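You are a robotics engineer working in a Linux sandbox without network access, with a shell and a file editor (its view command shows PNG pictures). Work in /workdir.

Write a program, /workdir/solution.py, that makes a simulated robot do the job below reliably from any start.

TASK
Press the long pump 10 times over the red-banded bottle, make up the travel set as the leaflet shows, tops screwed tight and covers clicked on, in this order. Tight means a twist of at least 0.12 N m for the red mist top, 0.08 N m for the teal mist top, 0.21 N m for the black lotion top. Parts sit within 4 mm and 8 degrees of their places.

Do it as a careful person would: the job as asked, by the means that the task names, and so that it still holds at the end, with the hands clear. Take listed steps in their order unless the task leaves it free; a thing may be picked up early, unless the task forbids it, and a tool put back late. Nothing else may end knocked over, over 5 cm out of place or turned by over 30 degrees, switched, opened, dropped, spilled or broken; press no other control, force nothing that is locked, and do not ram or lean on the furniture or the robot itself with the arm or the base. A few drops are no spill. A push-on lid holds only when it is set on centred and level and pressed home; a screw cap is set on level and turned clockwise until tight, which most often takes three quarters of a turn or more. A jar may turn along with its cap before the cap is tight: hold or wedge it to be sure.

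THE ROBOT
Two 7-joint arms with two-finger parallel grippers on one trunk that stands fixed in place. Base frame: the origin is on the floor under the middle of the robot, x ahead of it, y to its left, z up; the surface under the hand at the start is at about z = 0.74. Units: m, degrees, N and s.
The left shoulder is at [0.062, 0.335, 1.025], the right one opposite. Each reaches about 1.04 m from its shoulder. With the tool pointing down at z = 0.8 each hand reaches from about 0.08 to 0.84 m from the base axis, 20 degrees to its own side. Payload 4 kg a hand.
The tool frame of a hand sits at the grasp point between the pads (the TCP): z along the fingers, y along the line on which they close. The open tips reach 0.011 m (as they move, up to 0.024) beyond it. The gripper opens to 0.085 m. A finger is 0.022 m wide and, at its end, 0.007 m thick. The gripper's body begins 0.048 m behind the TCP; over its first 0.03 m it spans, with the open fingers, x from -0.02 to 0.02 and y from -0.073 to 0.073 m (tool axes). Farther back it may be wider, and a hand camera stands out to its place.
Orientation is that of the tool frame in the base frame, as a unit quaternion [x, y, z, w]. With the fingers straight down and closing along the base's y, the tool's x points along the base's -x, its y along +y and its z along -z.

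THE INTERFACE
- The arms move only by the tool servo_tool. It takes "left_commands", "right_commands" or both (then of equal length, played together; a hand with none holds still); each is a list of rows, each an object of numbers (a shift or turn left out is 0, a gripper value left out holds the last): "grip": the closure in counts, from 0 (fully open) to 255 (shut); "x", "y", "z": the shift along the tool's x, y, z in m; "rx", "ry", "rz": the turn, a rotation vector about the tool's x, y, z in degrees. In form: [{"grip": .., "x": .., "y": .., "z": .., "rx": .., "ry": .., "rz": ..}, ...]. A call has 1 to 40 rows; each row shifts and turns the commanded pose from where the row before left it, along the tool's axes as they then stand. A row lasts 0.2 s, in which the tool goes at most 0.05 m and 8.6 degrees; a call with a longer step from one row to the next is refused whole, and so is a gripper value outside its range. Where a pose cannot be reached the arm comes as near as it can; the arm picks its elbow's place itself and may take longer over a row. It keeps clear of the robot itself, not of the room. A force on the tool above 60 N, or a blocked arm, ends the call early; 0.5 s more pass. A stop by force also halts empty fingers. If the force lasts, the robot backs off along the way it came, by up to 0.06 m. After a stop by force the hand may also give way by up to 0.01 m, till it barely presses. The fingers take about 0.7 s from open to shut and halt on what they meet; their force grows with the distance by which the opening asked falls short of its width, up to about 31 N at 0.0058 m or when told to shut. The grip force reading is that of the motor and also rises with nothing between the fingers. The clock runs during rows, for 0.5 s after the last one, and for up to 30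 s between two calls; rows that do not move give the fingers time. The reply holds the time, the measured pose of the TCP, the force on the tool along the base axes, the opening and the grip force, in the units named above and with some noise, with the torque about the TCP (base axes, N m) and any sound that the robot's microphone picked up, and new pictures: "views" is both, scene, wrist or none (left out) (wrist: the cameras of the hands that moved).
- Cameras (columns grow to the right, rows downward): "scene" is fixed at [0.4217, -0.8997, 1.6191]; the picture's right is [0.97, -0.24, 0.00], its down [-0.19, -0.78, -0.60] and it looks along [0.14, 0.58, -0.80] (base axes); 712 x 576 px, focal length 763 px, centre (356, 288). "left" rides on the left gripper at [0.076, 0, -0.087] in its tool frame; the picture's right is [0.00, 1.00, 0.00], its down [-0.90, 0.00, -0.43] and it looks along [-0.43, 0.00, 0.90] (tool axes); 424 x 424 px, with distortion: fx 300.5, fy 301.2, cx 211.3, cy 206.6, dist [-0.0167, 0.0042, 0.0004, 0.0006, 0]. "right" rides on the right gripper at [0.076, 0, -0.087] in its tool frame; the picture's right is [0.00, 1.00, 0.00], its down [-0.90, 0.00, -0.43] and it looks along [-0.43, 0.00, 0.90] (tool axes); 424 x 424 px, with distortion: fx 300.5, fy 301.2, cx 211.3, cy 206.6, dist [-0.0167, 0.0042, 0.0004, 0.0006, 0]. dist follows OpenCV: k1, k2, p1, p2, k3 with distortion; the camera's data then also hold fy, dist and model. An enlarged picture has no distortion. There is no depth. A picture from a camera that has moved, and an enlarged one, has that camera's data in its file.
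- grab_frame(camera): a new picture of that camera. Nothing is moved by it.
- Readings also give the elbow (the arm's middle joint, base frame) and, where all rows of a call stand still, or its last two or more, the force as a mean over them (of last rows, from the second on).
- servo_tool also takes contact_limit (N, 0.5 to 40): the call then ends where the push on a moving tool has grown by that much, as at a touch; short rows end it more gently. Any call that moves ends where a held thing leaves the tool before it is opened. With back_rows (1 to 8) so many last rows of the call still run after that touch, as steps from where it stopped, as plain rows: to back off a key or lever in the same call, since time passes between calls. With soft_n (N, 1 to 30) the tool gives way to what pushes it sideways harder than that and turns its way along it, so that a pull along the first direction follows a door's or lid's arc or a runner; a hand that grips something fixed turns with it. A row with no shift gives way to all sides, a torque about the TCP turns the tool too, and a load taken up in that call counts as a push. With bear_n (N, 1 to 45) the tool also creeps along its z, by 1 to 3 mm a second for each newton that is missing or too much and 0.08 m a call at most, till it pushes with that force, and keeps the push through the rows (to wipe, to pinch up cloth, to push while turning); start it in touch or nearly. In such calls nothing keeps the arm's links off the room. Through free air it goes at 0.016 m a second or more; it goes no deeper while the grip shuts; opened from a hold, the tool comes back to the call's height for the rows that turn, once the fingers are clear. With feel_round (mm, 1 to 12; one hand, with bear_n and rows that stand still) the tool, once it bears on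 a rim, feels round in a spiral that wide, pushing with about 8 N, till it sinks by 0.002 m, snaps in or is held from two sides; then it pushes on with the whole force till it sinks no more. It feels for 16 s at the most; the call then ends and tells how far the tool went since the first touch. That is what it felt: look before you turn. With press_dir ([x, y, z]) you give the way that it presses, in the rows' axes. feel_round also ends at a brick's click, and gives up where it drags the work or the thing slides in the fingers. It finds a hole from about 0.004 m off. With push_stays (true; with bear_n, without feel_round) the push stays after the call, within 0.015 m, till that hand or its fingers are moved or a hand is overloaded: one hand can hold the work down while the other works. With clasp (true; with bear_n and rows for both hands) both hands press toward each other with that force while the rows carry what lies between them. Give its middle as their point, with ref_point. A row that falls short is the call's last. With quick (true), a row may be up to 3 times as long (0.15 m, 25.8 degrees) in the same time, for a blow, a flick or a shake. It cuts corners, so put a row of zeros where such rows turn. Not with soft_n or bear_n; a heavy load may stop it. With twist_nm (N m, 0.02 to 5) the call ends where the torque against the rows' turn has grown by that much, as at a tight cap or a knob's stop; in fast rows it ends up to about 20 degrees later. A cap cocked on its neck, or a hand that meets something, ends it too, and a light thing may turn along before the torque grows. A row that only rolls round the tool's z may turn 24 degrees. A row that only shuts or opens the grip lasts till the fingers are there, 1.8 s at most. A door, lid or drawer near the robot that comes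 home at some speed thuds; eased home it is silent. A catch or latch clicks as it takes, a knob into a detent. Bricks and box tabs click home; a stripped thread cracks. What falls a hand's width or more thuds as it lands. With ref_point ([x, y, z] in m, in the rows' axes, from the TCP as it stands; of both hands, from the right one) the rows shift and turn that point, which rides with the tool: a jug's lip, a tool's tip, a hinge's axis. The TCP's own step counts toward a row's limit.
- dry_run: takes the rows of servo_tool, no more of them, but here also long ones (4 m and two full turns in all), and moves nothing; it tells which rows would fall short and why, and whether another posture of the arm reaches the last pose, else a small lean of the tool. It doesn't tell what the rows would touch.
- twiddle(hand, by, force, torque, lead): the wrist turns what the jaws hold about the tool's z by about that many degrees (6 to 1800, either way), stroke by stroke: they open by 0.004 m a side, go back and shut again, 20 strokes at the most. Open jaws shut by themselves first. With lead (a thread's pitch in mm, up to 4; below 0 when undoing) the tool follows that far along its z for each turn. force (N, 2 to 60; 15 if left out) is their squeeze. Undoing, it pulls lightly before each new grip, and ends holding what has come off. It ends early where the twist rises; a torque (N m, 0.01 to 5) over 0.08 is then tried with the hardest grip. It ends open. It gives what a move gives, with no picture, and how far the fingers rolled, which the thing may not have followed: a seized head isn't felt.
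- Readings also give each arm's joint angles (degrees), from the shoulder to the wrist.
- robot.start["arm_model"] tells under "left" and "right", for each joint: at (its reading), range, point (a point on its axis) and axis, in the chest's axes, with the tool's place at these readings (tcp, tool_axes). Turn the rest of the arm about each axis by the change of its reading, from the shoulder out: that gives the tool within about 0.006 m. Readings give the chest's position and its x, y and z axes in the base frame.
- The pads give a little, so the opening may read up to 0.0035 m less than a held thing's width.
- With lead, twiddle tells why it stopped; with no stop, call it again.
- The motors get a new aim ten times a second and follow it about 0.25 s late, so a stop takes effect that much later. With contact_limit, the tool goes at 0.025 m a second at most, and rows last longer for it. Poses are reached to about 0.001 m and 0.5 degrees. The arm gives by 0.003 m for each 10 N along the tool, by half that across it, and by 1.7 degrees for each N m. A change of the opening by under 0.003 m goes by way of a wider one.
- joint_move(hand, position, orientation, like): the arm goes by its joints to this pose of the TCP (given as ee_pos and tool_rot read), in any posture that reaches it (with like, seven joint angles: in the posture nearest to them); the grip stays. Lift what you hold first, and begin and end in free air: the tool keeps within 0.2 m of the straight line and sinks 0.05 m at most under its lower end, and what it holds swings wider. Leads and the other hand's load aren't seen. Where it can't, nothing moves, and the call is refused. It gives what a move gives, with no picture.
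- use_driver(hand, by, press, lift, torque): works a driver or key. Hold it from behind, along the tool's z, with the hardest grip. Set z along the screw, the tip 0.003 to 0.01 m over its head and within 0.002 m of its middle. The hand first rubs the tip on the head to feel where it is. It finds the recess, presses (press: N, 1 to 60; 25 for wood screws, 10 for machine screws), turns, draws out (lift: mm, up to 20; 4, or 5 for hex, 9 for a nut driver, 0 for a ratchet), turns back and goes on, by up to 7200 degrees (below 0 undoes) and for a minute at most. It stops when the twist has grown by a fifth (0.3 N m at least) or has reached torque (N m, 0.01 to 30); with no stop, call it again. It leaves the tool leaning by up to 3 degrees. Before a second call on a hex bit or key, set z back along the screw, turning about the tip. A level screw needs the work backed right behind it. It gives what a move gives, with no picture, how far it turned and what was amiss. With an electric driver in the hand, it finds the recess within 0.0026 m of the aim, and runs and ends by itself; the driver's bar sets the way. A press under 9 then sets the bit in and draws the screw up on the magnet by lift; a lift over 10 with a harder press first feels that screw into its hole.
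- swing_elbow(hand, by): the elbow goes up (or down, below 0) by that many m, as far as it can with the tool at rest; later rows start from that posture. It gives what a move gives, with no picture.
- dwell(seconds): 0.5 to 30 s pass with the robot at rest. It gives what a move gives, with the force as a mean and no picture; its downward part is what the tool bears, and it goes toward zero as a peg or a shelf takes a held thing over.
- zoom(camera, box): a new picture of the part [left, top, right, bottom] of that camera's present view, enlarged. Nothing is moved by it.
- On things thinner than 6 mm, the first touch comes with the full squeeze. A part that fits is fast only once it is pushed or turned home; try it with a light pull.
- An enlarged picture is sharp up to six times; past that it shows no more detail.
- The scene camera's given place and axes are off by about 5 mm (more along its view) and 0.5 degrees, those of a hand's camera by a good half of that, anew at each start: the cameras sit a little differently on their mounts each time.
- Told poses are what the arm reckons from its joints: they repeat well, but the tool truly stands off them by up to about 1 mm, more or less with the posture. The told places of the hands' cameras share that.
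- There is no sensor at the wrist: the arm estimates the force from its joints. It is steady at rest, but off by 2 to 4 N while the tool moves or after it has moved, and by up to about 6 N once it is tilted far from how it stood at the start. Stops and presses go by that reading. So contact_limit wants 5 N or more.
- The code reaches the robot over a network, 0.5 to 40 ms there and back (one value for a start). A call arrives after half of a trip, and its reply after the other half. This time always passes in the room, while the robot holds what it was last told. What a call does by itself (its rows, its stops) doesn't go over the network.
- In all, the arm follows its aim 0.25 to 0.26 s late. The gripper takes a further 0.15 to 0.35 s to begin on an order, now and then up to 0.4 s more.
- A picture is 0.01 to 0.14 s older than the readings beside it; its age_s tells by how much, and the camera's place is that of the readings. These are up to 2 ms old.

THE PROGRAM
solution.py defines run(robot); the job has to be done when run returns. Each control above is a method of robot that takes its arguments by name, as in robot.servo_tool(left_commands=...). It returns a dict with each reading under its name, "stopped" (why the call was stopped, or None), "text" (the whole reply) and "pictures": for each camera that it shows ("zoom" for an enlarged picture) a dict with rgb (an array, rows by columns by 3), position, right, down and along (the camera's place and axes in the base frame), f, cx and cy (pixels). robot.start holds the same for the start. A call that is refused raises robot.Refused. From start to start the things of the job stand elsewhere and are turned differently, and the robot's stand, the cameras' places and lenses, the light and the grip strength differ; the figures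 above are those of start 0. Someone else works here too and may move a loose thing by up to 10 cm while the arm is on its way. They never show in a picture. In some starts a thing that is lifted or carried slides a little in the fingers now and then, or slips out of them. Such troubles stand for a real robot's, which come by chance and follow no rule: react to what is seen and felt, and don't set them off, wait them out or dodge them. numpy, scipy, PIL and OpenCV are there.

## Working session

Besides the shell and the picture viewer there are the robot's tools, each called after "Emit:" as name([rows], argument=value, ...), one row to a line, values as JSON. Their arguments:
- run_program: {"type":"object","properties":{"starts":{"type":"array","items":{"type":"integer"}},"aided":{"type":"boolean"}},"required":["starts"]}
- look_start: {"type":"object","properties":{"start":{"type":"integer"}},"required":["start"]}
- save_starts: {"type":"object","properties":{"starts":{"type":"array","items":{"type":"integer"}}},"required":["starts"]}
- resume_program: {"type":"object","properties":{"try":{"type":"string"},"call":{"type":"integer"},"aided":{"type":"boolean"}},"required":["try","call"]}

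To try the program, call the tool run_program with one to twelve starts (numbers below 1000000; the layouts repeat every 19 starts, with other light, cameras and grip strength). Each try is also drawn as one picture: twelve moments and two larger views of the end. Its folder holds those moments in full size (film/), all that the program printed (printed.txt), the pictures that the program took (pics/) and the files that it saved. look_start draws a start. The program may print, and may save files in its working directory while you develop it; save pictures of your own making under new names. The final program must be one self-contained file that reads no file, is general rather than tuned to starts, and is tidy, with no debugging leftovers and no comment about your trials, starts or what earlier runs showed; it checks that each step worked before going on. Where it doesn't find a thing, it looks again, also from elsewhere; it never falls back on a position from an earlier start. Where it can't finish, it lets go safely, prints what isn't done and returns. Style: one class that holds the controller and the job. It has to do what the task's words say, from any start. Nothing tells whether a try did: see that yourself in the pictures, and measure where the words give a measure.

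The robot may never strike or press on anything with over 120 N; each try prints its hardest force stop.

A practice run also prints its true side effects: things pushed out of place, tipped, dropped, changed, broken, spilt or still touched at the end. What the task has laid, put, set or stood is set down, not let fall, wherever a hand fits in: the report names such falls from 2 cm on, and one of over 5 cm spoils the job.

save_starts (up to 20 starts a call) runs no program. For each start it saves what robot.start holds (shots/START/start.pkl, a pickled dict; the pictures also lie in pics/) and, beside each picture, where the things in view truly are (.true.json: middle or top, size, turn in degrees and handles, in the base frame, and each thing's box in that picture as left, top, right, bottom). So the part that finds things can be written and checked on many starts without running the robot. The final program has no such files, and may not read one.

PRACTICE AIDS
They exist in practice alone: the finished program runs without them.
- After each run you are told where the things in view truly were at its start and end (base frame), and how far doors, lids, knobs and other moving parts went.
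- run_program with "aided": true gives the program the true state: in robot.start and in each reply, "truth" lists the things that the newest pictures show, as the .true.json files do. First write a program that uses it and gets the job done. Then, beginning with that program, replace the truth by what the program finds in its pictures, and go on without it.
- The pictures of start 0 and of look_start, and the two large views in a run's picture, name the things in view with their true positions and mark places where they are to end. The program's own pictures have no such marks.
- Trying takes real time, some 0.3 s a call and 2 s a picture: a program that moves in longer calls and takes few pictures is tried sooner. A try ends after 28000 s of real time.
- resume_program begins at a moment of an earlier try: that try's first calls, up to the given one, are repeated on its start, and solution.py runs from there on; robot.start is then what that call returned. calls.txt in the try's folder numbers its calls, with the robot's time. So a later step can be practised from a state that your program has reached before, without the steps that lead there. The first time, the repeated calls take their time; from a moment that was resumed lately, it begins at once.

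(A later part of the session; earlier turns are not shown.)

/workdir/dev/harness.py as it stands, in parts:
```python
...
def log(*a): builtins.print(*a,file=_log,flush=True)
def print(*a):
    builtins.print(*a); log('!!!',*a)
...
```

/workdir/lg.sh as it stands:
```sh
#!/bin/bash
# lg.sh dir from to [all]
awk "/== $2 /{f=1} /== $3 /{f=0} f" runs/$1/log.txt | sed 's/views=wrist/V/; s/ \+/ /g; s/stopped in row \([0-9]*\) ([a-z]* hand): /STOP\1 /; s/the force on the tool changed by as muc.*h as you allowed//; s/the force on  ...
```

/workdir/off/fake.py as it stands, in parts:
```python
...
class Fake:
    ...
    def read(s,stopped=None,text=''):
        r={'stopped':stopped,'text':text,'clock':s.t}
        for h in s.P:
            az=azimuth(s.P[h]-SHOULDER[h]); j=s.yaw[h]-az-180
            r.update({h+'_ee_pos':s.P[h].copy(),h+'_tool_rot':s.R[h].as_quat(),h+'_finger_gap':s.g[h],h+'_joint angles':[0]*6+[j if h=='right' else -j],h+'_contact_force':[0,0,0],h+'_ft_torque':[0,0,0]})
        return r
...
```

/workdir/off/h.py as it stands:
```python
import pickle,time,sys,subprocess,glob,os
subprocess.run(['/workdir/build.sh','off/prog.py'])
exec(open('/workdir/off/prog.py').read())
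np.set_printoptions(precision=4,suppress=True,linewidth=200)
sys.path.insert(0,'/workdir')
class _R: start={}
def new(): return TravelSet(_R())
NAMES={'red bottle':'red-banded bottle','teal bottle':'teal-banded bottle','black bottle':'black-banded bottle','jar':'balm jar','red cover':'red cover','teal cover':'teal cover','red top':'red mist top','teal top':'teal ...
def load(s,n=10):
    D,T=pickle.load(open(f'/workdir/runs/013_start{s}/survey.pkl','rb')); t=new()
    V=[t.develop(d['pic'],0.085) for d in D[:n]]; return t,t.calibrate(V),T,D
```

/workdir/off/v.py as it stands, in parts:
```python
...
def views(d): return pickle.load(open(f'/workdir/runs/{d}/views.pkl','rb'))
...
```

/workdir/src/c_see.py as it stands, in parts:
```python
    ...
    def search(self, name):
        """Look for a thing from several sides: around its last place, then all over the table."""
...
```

```bash
cd /workdir && python3 - <<'E'
import re
for s in range(12):
    out=f's{s}:'; cur=None
    L=open(f'runs/021_start{s}/log.txt').read().split('\n')
    for i,l in enumerate(L):
        if 'lower left' in l and 'top err' in l: y0=float(re.search(r'yaw (-?[\d.]+)',l)[1])
        if l.startswith('==') and 'tightening' in l and l.split()[4]!=cur: cur=l.split()[4]; out+=f' |{cur}'; k=0
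        if l.strip().startswith('wound'):
            w=l.split(); k+=1
            if k==1: b0=float(w[7])
            if k<=5:
                tot=(y0-float(w[6]))%360+360; c=L[i-1]; m=re.search(r'\[ *[-\d.]+ +[-\d.]+ +([-\d.]+) *\].*F \[.*, (.*)\] Tz (\S+)',c)
                out+=' %.0f/%.0f/z%.1f/F%.0f'%(tot,(float(w[7])-b0+180)%360-180,(float(m[1])-.85)*1000,float(m[2]))
    print(out)
E
W=150 ./lg.sh 021_start3 7 9 all | grep -v ' l[0-9]' | sed -n '17,42p'
```

```text
s0: |red 528/0/z2.3/F2 540/-1/z2.2/F2 540/-1/z1.9/F-1 |teal 528/0/z3.1/F0 539/0/z3.2/F-0 541/-1/z3.6/F-1 541/0/z3.6/F-0 541/0/z3.6/F-0 |black 528/0/z2.6/F1 539/-7/z2.7/F2 549/-8/z2.0/F-1 569/-28/z2.2/F-0
s1: |red 528/0/z1.4/F2 539/0/z1.3/F0 541/0/z1.9/F1 541/0/z2.0/F-1 541/-1/z2.1/F-1
s2: |red 528/0/z2.4/F3 538/0/z2.4/F3 542/0/z1.7/F1 541/0/z1.7/F1 542/0/z1.8/F-1
s3: |red 524/0/z2.2/F-1 536/0/z2.0/F0 548/0/z1.7/F-0 |teal 528/0/z2.6/F2 540/0/z2.4/F3 549/-9/z2.1/F0 |black 527/0/z1.6/F2 538/-1/z1.5/F3 548/-8/z1.0/F1 388/151/z1.7/F0
 #197 299.4 r1 V [ 0.6403 -0.3694 0.9537] y238.0 p-10.0 F [-0.5, -0.1, -0.7] Tz -0.1 g 0.0219 
 load red top err [0.1 0.6] tilt 1 z [0.855, 0.949]/0.9259 yaw 163.0/167 (age 0) slid 0.0 seen [0.7 1.8 0.1]
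 sight shift [2.4 1.4] fit 0.65 [ 0.6516 -0.3519]
 #198 300.2 r1 [ 0.649 -0.3545 0.9538] y237.9 p-10.1 F [0.1, -0.3, -0.3] Tz -0.13 g 0.0219 
 #199 304.1 r17 conta=7 [ 0.6497 -0.3542 0.8708] y237.9 p-10.1 F [0.1, -0.3, 0.2] Tz 0.09 g 0.0219 
 ~ IN HAND red mist top [ 0.1 -0.5 -4.5] [0.651, -0.353, 0.821] yaw 163.0 tilt 0
 #200 304.8 r1 [ 0.6498 -0.3543 0.871 ] y238.5 p-10.1 F [-0.6, -0.2, 0.9] Tz 0.01 g 0.0219 
 #201 306.5 r5 conta=6 [ 0.6503 -0.3552 0.8603] y238.5 p-9.9 F [-1.3, -0.7, 1.4] Tz -0.04 g 0.0219 STOP5 
 lower left 0.0013 red top err [0.2 1.6] tilt 0 z [0.764, 0.858]/0.8325 yaw 163.0/168 (age 0)
 #202 307.2 r1 [ 0.6504 -0.3552 0.8603] y238.5 p-9.9 F [-1.6, -0.7, 3.6] Tz -0.01 g 0.0219 
 cpu 1.1
== 8 tightening the red top call 202 clock 307.2
 #203 312.7 r25 twist=0.5 [ 0.652 -0.3477 0.8584] y57.9 p-10.0 F [-1.1, -0.8, -0.1] Tz -0.18 g 0.0219 
 #204 314.0 r1 [ 0.6525 -0.3468 0.8583] y58.0 p-10.0 F [-0.2, 0.8, 0.3] Tz -0.1 g 0.0364 
 ~ red mist top [0.651, -0.351, 0.809]→[0.65, -0.353, 0.804] yaw -13.0 tilt 1
 #205 315.1 r3 [ 0.6562 -0.3408 0.9027] y58.0 p-10.0 F [-1.2, -0.3, 0.3] Tz -0.35 g 0.0364 
 released red top err [0.8 1.9] tilt 1 z [0.757, 0.851]/0.8293 yaw -13.0/-13 (age 0)
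 #207 321.2 r27 [ 0.6507 -0.3513 0.9005] y237.7 p0.1 F [-0.2, 0.3, 1.3] Tz -0.09 g 0.0364 
 #208 323.5 r9 conta=7 [ 0.6509 -0.3511 0.8546] y238.2 p-0.4 F [-0.2, 0.2, 0.9] Tz -0.06 g 0.0364 
 #209 324.2 r1 [ 0.6509 -0.3512 0.856 ] y238.2 p-0.0 F [0.2, -0.6, 0.2] Tz -0.12 g 0.0364 
 #210 325.3 r1 [ 0.6509 -0.3512 0.8562] y238.2 p0.2 F [0.1, -0.3, -0.5] Tz -0.18 g 0.0224 
 #211 330.8 r25 twist=0.5 [ 0.6508 -0.3519 0.8545] y57.7 p-0.4 F [-3.4, -2.3, 1.7] Tz -0.05 g 0.0224 
 #212 332.4 r1 [ 0.6508 -0.3517 0.8546] y57.6 p-0.5 F [0.1, -0.9, 0.0] Tz -0.01 g 0.0364 
 #213 333.5 r3 [ 0.6508 -0.3513 0.8989] y57.6 p0.1 F [-0.2, -0.6, -0.6] Tz -0.25 g 0.0364 
 released red top err [-0.3 0.9] tilt 0 z [0.756, 0.849]/0.8276 yaw 167.0/167 (age 0)
 #215 339.5 r27 [ 0.6505 -0.3515 0.8986] y237.9 p-0.0 F [0.5, -0.6, 0.6] Tz -0.12 g 0.0364 Traceback (most recent call last):
  File "<stdin>", line 13, in <module>
TypeError: 'NoneType' object is not subscriptable
```

```bash
cd /workdir && W=130 ./lg.sh 021_start4 1 2 all | grep -v -E ' r(1|5) \[|dry' | cut -c1-130 | head -44; for s in 0 1 2 3 4 5 6 7 8 9 10 11; do python3 - $s <<'E'
import pickle,sys,numpy as np
V=pickle.load(open(f'/workdir/runs/021_start{sys.argv[1]}/views.pkl','rb')); T={}
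for v in V:
    if v['title'].startswith(('look','fill')): T.update(v['truth'])
p=T['long pump']; h=np.array(p['handles'][0][:2]); d=np.array(p['centre'][:2])-h; d/=np.linalg.norm(d)
o=(np.array(T['red-banded bottle']['centre'][:2])-h); print(sys.argv[1],'along %.1f side %.1f'%(1000*o@d,1000*(d[0]*o[1]-d[1]*o[0])),end='; ')
E
done
```

```text
== 1 filling the red bottle call 24 clock 34.6
 #26 68.4 r27 [ 0.7123 -0.5943 1.0909] y141.5 p-29.6 F [-0.4, -0.2, -1.0] Tz -0.09 g 0.0852 
 #27 69.1 r1 V [ 0.7116 -0.5943 1.0908] y141.5 p-29.8 F [0.0, -0.7, -1.4] Tz -0.02 g 0.0852 
 #29 70.7 r4 [ 0.7197 -0.6376 1.0615] y171.6 p-22.3 F [1.5, -1.0, -0.9] Tz 0.07 g 0.0852 
 #30 71.4 r1 V [ 0.7197 -0.6373 1.0615] y171.5 p-22.3 F [1.6, -0.8, -1.0] Tz 0.06 g 0.0852 
 spot True fit 0.41 pump err [-0.7 -0.3] tilt 0 z [0.74, 0.898]/0.7412 yaw -158.0/0 (age 0)
 spout ((112.0), (0.5274251029107317)) 111.03751102542182
 #32 76.7 r21 [ 0.654 -0.4961 0.8596] y279.7 p50.2 F [-1.7, -0.5, 1.3] Tz 0.28 g 0.0472 
 #33 77.4 r1 V [ 0.6542 -0.4956 0.8598] y279.7 p50.1 F [-1.7, -0.1, 1.3] Tz 0.23 g 0.0472 
 spot True fit 0.52 red bottle err [-1.1 0.5] tilt 0 z [0.74, 0.831]/0.7412 yaw -178.0/0 (age 0)
 #36 81.4 r13 conta=7 [ 0.6641 -0.554 0.8118] y280.1 p49.8 F [-0.7, 0.7, -0.9] Tz 0.11 g 0.0472 
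 #41 85.6 r1 V [ 0.6642 -0.5524 0.8116] y280.1 p49.8 F [-0.5, 0.5, -0.9] Tz 0.01 g 0.0304 
 #42 86.6 r2 [ 0.6634 -0.5529 0.8273] y279.6 p50.1 F [-1.1, 0.1, -1.2] Tz 0.04 g 0.0304 
 #44 88.8 r8 [ 0.7525 -0.5833 0.8254] y290.3 p49.9 F [-1.5, 0.5, -1.3] Tz 0.19 g 0.0304 
 #46 91.6 r6 conta=6 [ 0.7521 -0.5842 0.8117] y290.0 p50.3 F [-2.0, 1.0, 0.3] Tz 0.21 g 0.0304 STOP6 
 lower left 0.0002 red bottle err [0.6 0.6] tilt 1 z [0.74, 0.831]/0.7414 yaw -169.0/10 (age 0)
 #48 94.2 r4 [ 0.7326 -0.5332 0.8571] y290.0 p49.8 F [-1.4, -0.8, -0.9] Tz 0.05 g 0.0476 
 released red bottle err [1.6 0.6] tilt 0 z [0.74, 0.831]/0.7412 yaw -169.0/10 (age 0)
 #49 95.0 r1 V [ 0.7335 -0.5335 0.8566] y289.9 p49.8 F [-1.5, -0.2, -1.0] Tz 0.23 g 0.0476 
 spot True fit 0.43 red bottle err [-0.8 0.1] tilt 0 z [0.74, 0.831]/0.7412 yaw -169.0/10 (age 0)
 #51 101.7 r29 [ 0.7117 -0.5952 1.0913] y141.4 p-29.8 F [0.4, 0.0, -1.3] Tz -0.1 g 0.0852 
 #52 102.4 r1 V [ 0.7115 -0.5949 1.0912] y141.6 p-30.1 F [0.7, -0.7, -1.5] Tz -0.03 g 0.0852 
 #54 103.9 r4 [ 0.6899 -0.6332 1.0887] y171.7 p-32.1 F [0.9, 0.4, -1.3] Tz -0.07 g 0.0852 
 #55 104.6 r1 V [ 0.6889 -0.6343 1.0882] y171.4 p-32.0 F [0.9, -0.3, -1.9] Tz 0.0 g 0.0852 
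 spot True fit 0.47 pump err [-0.6 0.5] tilt 0 z [0.74, 0.898]/0.7412 yaw -158.0/112 (age 0)
 spout ((113.0), (0.5047144309651914)) 111.03751102542182
 #57 106.4 r3 [ 0.7732 -0.6457 1.0056] y170.0 p-34.9 F [-0.3, -0.8, -1.5] Tz 0.11 g 0.0 
 cpu 2.1
0 along 62.7 side 2.6; 1 along 64.6 side 1.7; 2 along 63.4 side -5.4; 3 along 60.9 side 0.8; 4 along 61.2 side 3.2; 5 along 63.0 side 1.0; 6 along 61.4 side 1.1; 7 along 62.5 side 6.2; 8 along 63.9 side -0.7; 9 along 64.9 side -2.7; 10 along 63.3 side -0.1; 11 along 63.0 side -1.0; 
```

View /workdir/runs/021_start4/film.png

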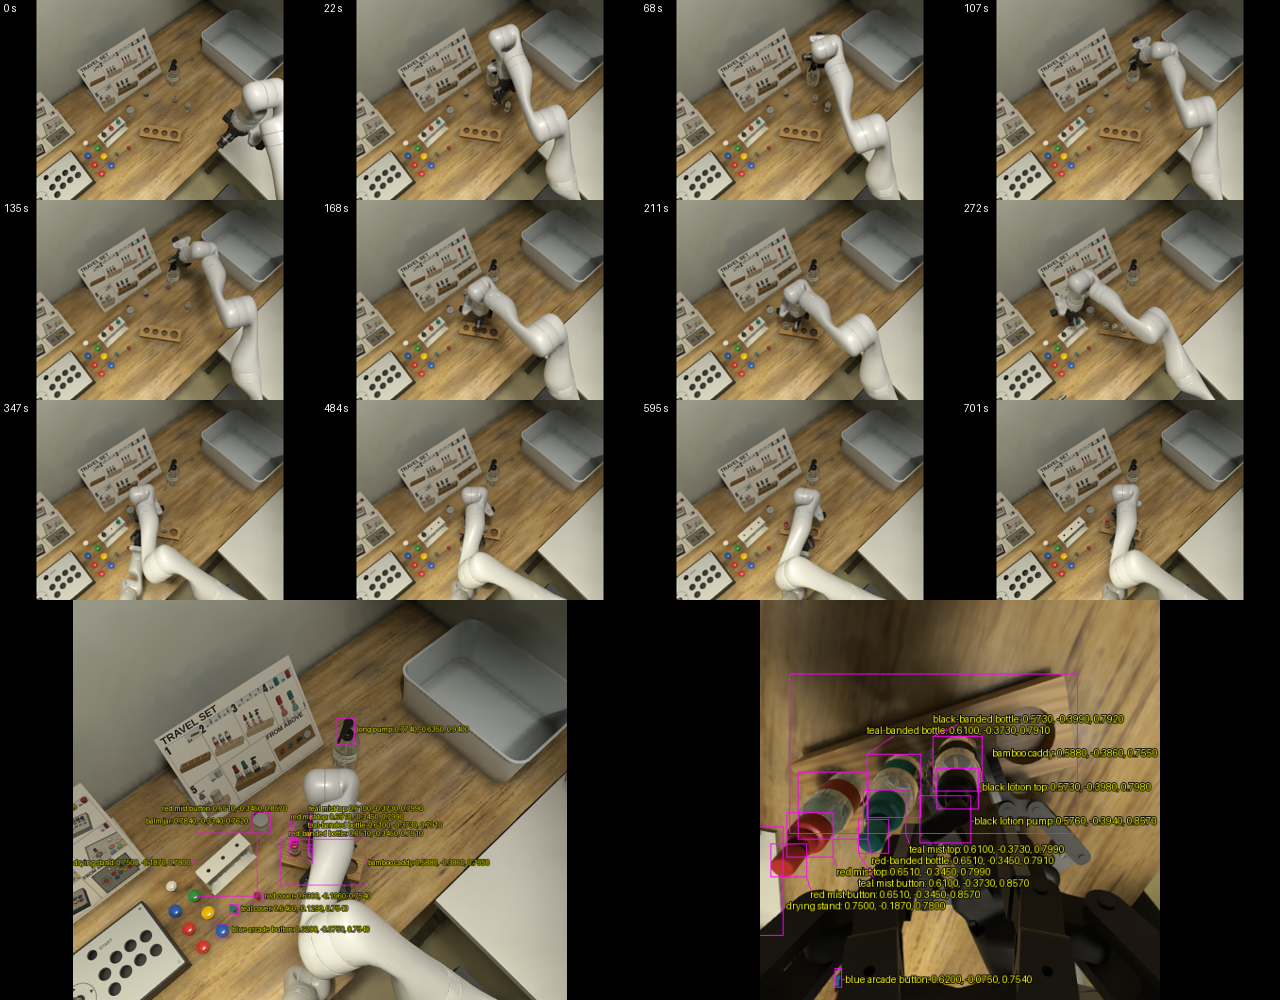

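```bash
cd /workdir && W=130 ./lg.sh 021_start4 1 4 all | sed -n '/#57 /,/== 2/p' | awk '{print $1,$3,$5,$6,$7,$12,$13,$14,$15}' | tr '\n' ';' | cut -c1-1900; echo; grep -E '~' runs/021_start4/log.txt | grep -v 'IN HAND' | cut -c1-120 | head
```

```text
#57 r3 0.7732 -0.6457 1.0056] -0.8, -1.5] Tz 0.11;#58 r1 0.7726 -0.6454 0.9833] -0.5, -2.5] Tz 0.13;#59 r5 0.7742 -0.6461 0.9572] 0.2, 15.7] Tz 0.22;#60 r1 0.7741 -0.6462 0.9553] 0.4, 17.2] Tz 0.24;#61 r1 0.7748 -0.6464 0.9535] 1.0, 19.1] Tz 0.1;#62 r1 0.7752 -0.6464 0.9534] 1.2, 22.4] Tz 0.06;#63 r5 0.7736 -0.6461 0.9844] -1.6, -0.3] Tz 0.05;#64 r1 0.7727 -0.6454 0.9822] -1.5, -0.2] Tz 0.11;#65 r5 0.776 -0.6463 0.9538] 1.0, 22.2] Tz 0.25;#66 r5 0.7751 -0.6467 0.9822] -1.1, -1.6] Tz 0.09;#67 r1 0.7724 -0.6458 0.9837] -0.2, -2.1] Tz -0.01;#68 r5 0.7757 -0.6466 0.9539] 1.0, 22.8] Tz 0.19;#69 r5 0.7743 -0.6462 0.9827] -1.8, -1.7] Tz 0.08;#70 r1 0.7725 -0.6456 0.9835] -1.2, -1.3] Tz 0.08;#71 r5 0.7754 -0.6465 0.9536] 1.6, 22.1] Tz 0.07;#72 r5 0.7741 -0.647 0.9836] -2.4, -1.4] Tz 0.15;#73 r1 0.7724 -0.6453 0.9837] -1.8, -1.4] Tz 0.18;#74 r5 0.7757 -0.6465 0.9536] 0.7, 20.4] Tz 0.07;#75 r5 0.7743 -0.6458 0.9833] -0.8, -1.0] Tz 0.02;#76 r1 0.7728 -0.6461 0.9845] -0.8, -1.8] Tz -0.09;#77 r5 0.776 -0.6471 0.9539] -1.0, 21.1] Tz 0.29;#78 r5 0.7742 -0.6466 0.9836] -1.4, -2.0] Tz 0.02;#79 r1 0.7731 -0.6457 0.9832] -1.6, -1.7] Tz 0.1;#80 r5 0.7766 -0.6466 0.9539] -0.2, 21.7] Tz 0.26;#81 r5 0.7746 -0.6461 0.9833] -0.6, -1.3] Tz 0.02;#82 r1 0.7725 -0.6462 0.9832] -0.5, -0.4] Tz 0.0;#83 r5 0.7759 -0.647 0.9538] 0.8, 21.8] Tz 0.28;#84 r5 0.7747 -0.647 0.9836] 0.3, -1.0] Tz 0.02;#85 r1 0.7728 -0.6453 0.9832] 0.3, -0.6] Tz 0.02;#86 r5 0.7754 -0.6464 0.9534] 1.9, 22.1] Tz 0.11;#87 r5 0.7746 -0.6459 0.9825] -0.7, -0.3] Tz -0.04;#88 r1 0.7719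 -0.6462 0.9826] 0.0, 0.1] Tz -0.04;#89 r5 0.7752 -0.6467 0.9537] 0.6, 23.3] Tz 0.17;#90 r5 0.7739 -0.6467 0.9827] -2.1, -0.9] Tz 0.03;#91 r1 0.773 -0.6452 1.0048] -2.0, -1.1] Tz 0.28;cpu        ;== placing caddy call 91    ;

      ~ black-banded bottle [0.573, -0.394, 0.791] -> [0.572, -0.398, 0.792] yaw -41.0 tilt 5
      ~ red-banded bottle [0.647, -0.335, 0.793] -> [0.645, -0.339, 0.794] yaw 163.0 tilt 5
      ~ bamboo caddy [0.586, -0.377, 0.757] -> [0.583, -0.38, 0.758] yaw -144.0 tilt 5
      ~ teal-banded bottle [0.608, -0.364, 0.793] -> [0.605, -0.367, 0.794] yaw 83.0 tilt 5
      ~ black-banded bottle [0.573, -0.396, 0.794] -> [0.57, -0.4, 0.795] yaw -44.0 tilt 16
      ~ red mist top [0.648, -0.335, 0.801] -> [0.646, -0.339, 0.802] yaw -37.0 tilt 5
      ~ teal mist top [0.608, -0.364, 0.801] -> [0.606, -0.368, 0.802] yaw 9.0 tilt 5
      ~ teal-banded bottle [0.605, -0.367, 0.794] -> [0.605, -0.371, 0.796] yaw 83.0 tilt 8
      ~ black-banded bottle [0.57, -0.4, 0.795] -> [0.569, -0.404, 0.796] yaw -42.0 tilt 19
      ~ red mist top [0.646, -0.339, 0.802] -> [0.645, -0.343, 0.804] yaw -37.0 tilt 8
```

```bash
cd /workdir && for s in 0 3 5 6 7 8 9 11; do echo -n "s$s: "; grep -E '    lotion' runs/021_start$s/log.txt | head -7 | awk '{printf "%.0f(%s) t%s c%s; ", $2,$3,$5,$7}'; echo; done; cat off/v.py | head -40
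```

```text
s0: 6(0.24) t6.0 c31.0; 21(0.16) t30.0 c31.0; 21(0.17) t38.0 c31.0; 24(0.19) t48.0 c31.0; 17(0.18) t54.0 c31.0; 20(0.20) t60.0 c31.0; 25(0.24) t63.0 c31.0; 
s3: -166(0.34) t-167.0 c-142.0; -138(0.30) t-143.0 c-142.0; -148(0.34) t-146.0 c-142.0; -141(0.36) t-140.0 c-142.0; 
s5: 25(0.24) t29.0 c30.0; 25(0.22) t33.0 c30.0; 17(0.19) t38.0 c30.0; 50(0.34) t50.0 c30.0; 25(0.26) t29.0 c30.0; 26(0.23) t33.0 c30.0; 40(0.20) t37.0 c30.0; 
s6: 50(0.17) t25.0 c31.0; 7(0.28) t6.0 c31.0; 55(0.18) t29.0 c31.0; 9(0.26) t7.0 c31.0; 12(0.16) t29.0 c31.0; 20(0.25) t47.0 c31.0; 23(0.24) t58.0 c31.0; 
s7: -170(0.44) t-173.0 c-150.0; -153(0.44) t-153.0 c-150.0; -149(0.47) t-150.0 c-150.0; 
s8: -153(0.36) t-154.0 c-142.0; -139(0.33) t-141.0 c-142.0; 
s9: 16(0.22) t39.0 c31.0; 19(0.27) t55.0 c31.0; 19(0.27) t61.0 c31.0; 23(0.31) t63.0 c31.0; 19(0.29) t65.0 c32.0; 21(0.24) t67.0 c32.0; 22(0.30) t65.0 c32.0; 
s11: 21(0.27) t47.0 c33.0; 25(0.27) t58.0 c33.0; 14(0.28) t59.0 c33.0; -1(0.26) t59.0 c33.0; 49(0.29) t59.0 c33.0; 20(0.21) t42.0 c33.0; 21(0.25) t54.0 c33.0; 
from h import *
from PIL import Image, ImageDraw
def views(d): return pickle.load(open(f'/workdir/runs/{d}/views.pkl','rb'))
def dev(w):
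    t=new(); t.mount,t.table,t.things,t.held,t.placed=w['mount'],w['table'],pickle.loads(pickle.dumps(w['things'])),pickle.loads(pickle.dumps(w['held'])),w['placed']
    return t,t.develop(w['pic'],w['gap'])
def und(w):
    p=w['pic']; K=np.array([[p['f'],0,p['cx']],[0,p['fy'],p['cy']],[0,0,1]]); return cv2.undistort(p['rgb'],K,np.array(p['dist']))
def sheet(ims,cols,out='/workdir/v/a.png',labels=None):
    h=max(i.shape[0] for i in ims); w=max(i.shape[1] for i in ims); W=Image.new('RGB',(w*min(cols,len(ims)),h*-(-len(ims)//cols)))
    for k,i in enumerate(ims):
        W.paste(Image.fromarray(i),(w*(k%cols),h*(k//cols)))
        if labels: ImageDraw.Draw(W).text((w*(k%cols)+3,h*(k//cols)+3),str(labels[k]),fill=(255,255,0))
    W.save(out)
def crop(w,v,P,half,size=240):
    u=project(v,np.array(P,float)); M=np.array([[size/2/half,0,size/2-u[0]*size/2/half],[0,size/2/half,size/2-u[1]*size/2/half]])
    return cv2.warpAffine(und(w),M,(size,size),flags=cv2.INTER_CUBIC),M
```

```bash
cd /workdir && for s in 0 1 2 3 4 5 6 7 8 9 10 11; do echo -n "s$s: "; grep -E 'lower left|felt in' runs/021_start$s/log.txt | sed -E 's/.*lower left (-?[0-9.]+) (.)[a-z]* ?(.)[a-z]* err \[ *(-?[0-9.]+) +(-?[0-9.]+) *\].*/\2\3:\1(\4,\5)/; s/.*felt in /f/; s/:(-?)0\.0([0-9][0-9])([0-9])/:\1\2/' | tr '\n' ' '; echo; done
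```

```text
s0: rb:00(1.2,-1.9) cy:10(2.5,0.8) rb:-00(0.1,-2.) tb:00(-0.5,-0.8) bb:-00(-0.1,-0.6) rt:-00(-0.1,-0.5) tt:-00(-1.7,-2.4) bt:-00(-0.1,-1.) 
s1: rb:-00(1.8,-3.) cy:-00(0.1,-0.5) rb:01(2.4,-5.) tb:00(-0.1,-0.4) bb:00(-0.1,-0.9) rt:-00(0.2,-1.) 
s2: rb:00(-0.9,-3.4) cy:00(-1.8,-1.1) rb:-00(-0.6,-2.) tb:-00(0.9,-0.1) bb:00(0.9,0.9) rt:05(-1.2,-0.9) f3 rt:-00(-0.4,-0.8) 
s3: rb:00(-0.4,1.) cy:02(-0.2,1.4) rb:00(0.2,0.2) tb:00(1.6,2.2) bb:-00(0.3,1.5) rt:01(0.2,1.6) tt:06(0.5,1.5) f1 tt:-00(-0.1,1.1) bt:05(0.3,1.9) f1 bt:-01(-0.2,1.1) rc:01(0.6,1.6) tc:-00(0.7,1.6) jr:-00(1.3,2.3) 
s4: rb:00(0.6,0.6) cy:00(-1.3,-1.1) rb:-00(-0.8,0.7) tb:-00(-0.9,-0.) bb:00(-1.6,-0.6) rt:06(-0.4,0.5) f1 rt:-00(-0.2,0.7) tt:-00(0.1,-0.5) bt:-00(-0.8,-1.) 
s5: rb:-00(-0.3,-1.8) cy:00(2.1,0.4) rb:-00(-0.5,-1.) tb:-00(0.1,-0.6) bb:-00(-0.4,-0.2) rt:00(-0.,-1.1) tt:-00(0.2,-0.6) bt:-00(-0.1,0.1) rc:-00(0.6,-0.8) tc:-01(-0.5,-0.) jr:-00(0.2,0.2) 
s6: rb:-00(0.2,-0.8) cy:00(0.4,0.1) rb:19(0.2,0.8) f10 rb:19(-0.1,0.5) rb:19(0.2,1.1) f3 rb:-00(-1.,1.4) tb:00(-0.6,-0.7) bb:00(-0.8,-0.2) rt:05(-1.4,-1.1) f1 rt:-00(-0.8,-1.1) tt:-00(-0.3,-1.) bt:06(-0.5,-1.3) f10 bt:06(-0.8,-1.2) bt:-00(-0.1,-1.) rc:-00(-0.6,0.) tc:-00(-1.4,-0.2) jr:-00(-0.8,-0.2) 
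s7: rb:00(0.3,-1.1) cy:-00(-0.3,0.1) rb:-00(0.1,-0.2) tb:-00(-0.2,-0.1) bb:00(-1.6,-0.5) rt:-00(-0.9,-1.4) tt:-00(-1.3,-1.6) bt:01(-1.4,-0.9) rc:-00(-1.1,-0.5) tc:-00(-0.6,-0.7) jr:-00(-1.1,0.9) 
s8: rb:00(1.4,-1.1) cy:-00(-0.,-0.7) rb:-00(1.5,-1.3) tb:00(-0.4,-0.9) bb:00(0.4,-0.4) rt:06(-0.5,-0.5) f1 rt:-00(-0.4,-0.5) tt:-00(-0.7,-0.4) bt:02(-0.5,-0.9) rc:-00(-0.3,0.2) tc:-00(-0.4,0.1) jr:-00(-0.1,0.3) 
s9: rb:00(1.7,-2.6) cy:00(0.7,-0.6) rb:-00(0.3,-1.1) tb:00(1.7,0.3) bb:-00(0.8,-0.2) rt:06(-0.1,-0.9) f10 rt:06(-0.2,-2.2) rt:-00(0.1,-0.7) tt:-00(1.2,-0.3) bt:-00(1.4,-0.1) rc:-00(1.,1.1) tc:-00(0.9,-0.1) jr:-00(0.4,-0.5) 
s10: rb:00(0.6,-0.7) cy:-00(0.6,-0.9) rb:-00(0.,-0.5) tb:-00(-0.2,-1.) bb:-00(-0.7,-0.5) rt:05(0.5,-0.3) f10 rt:05(0.6,-0.3) rt:-03(0.8,-0.) 
s11: rb:00(-0.2,-2.1) cy:00(0.3,0.6) rb:-00(0.2,-0.4) tb:00(0.2,-0.) bb:-00(0.7,0.2) rt:05(-0.6,-0.2) f1 rt:-00(-0.3,-0.5) tt:-00(-0.2,-0.4) bt:06(0.5,-0.3) f1 bt:-00(-0.5,0.2) 
```

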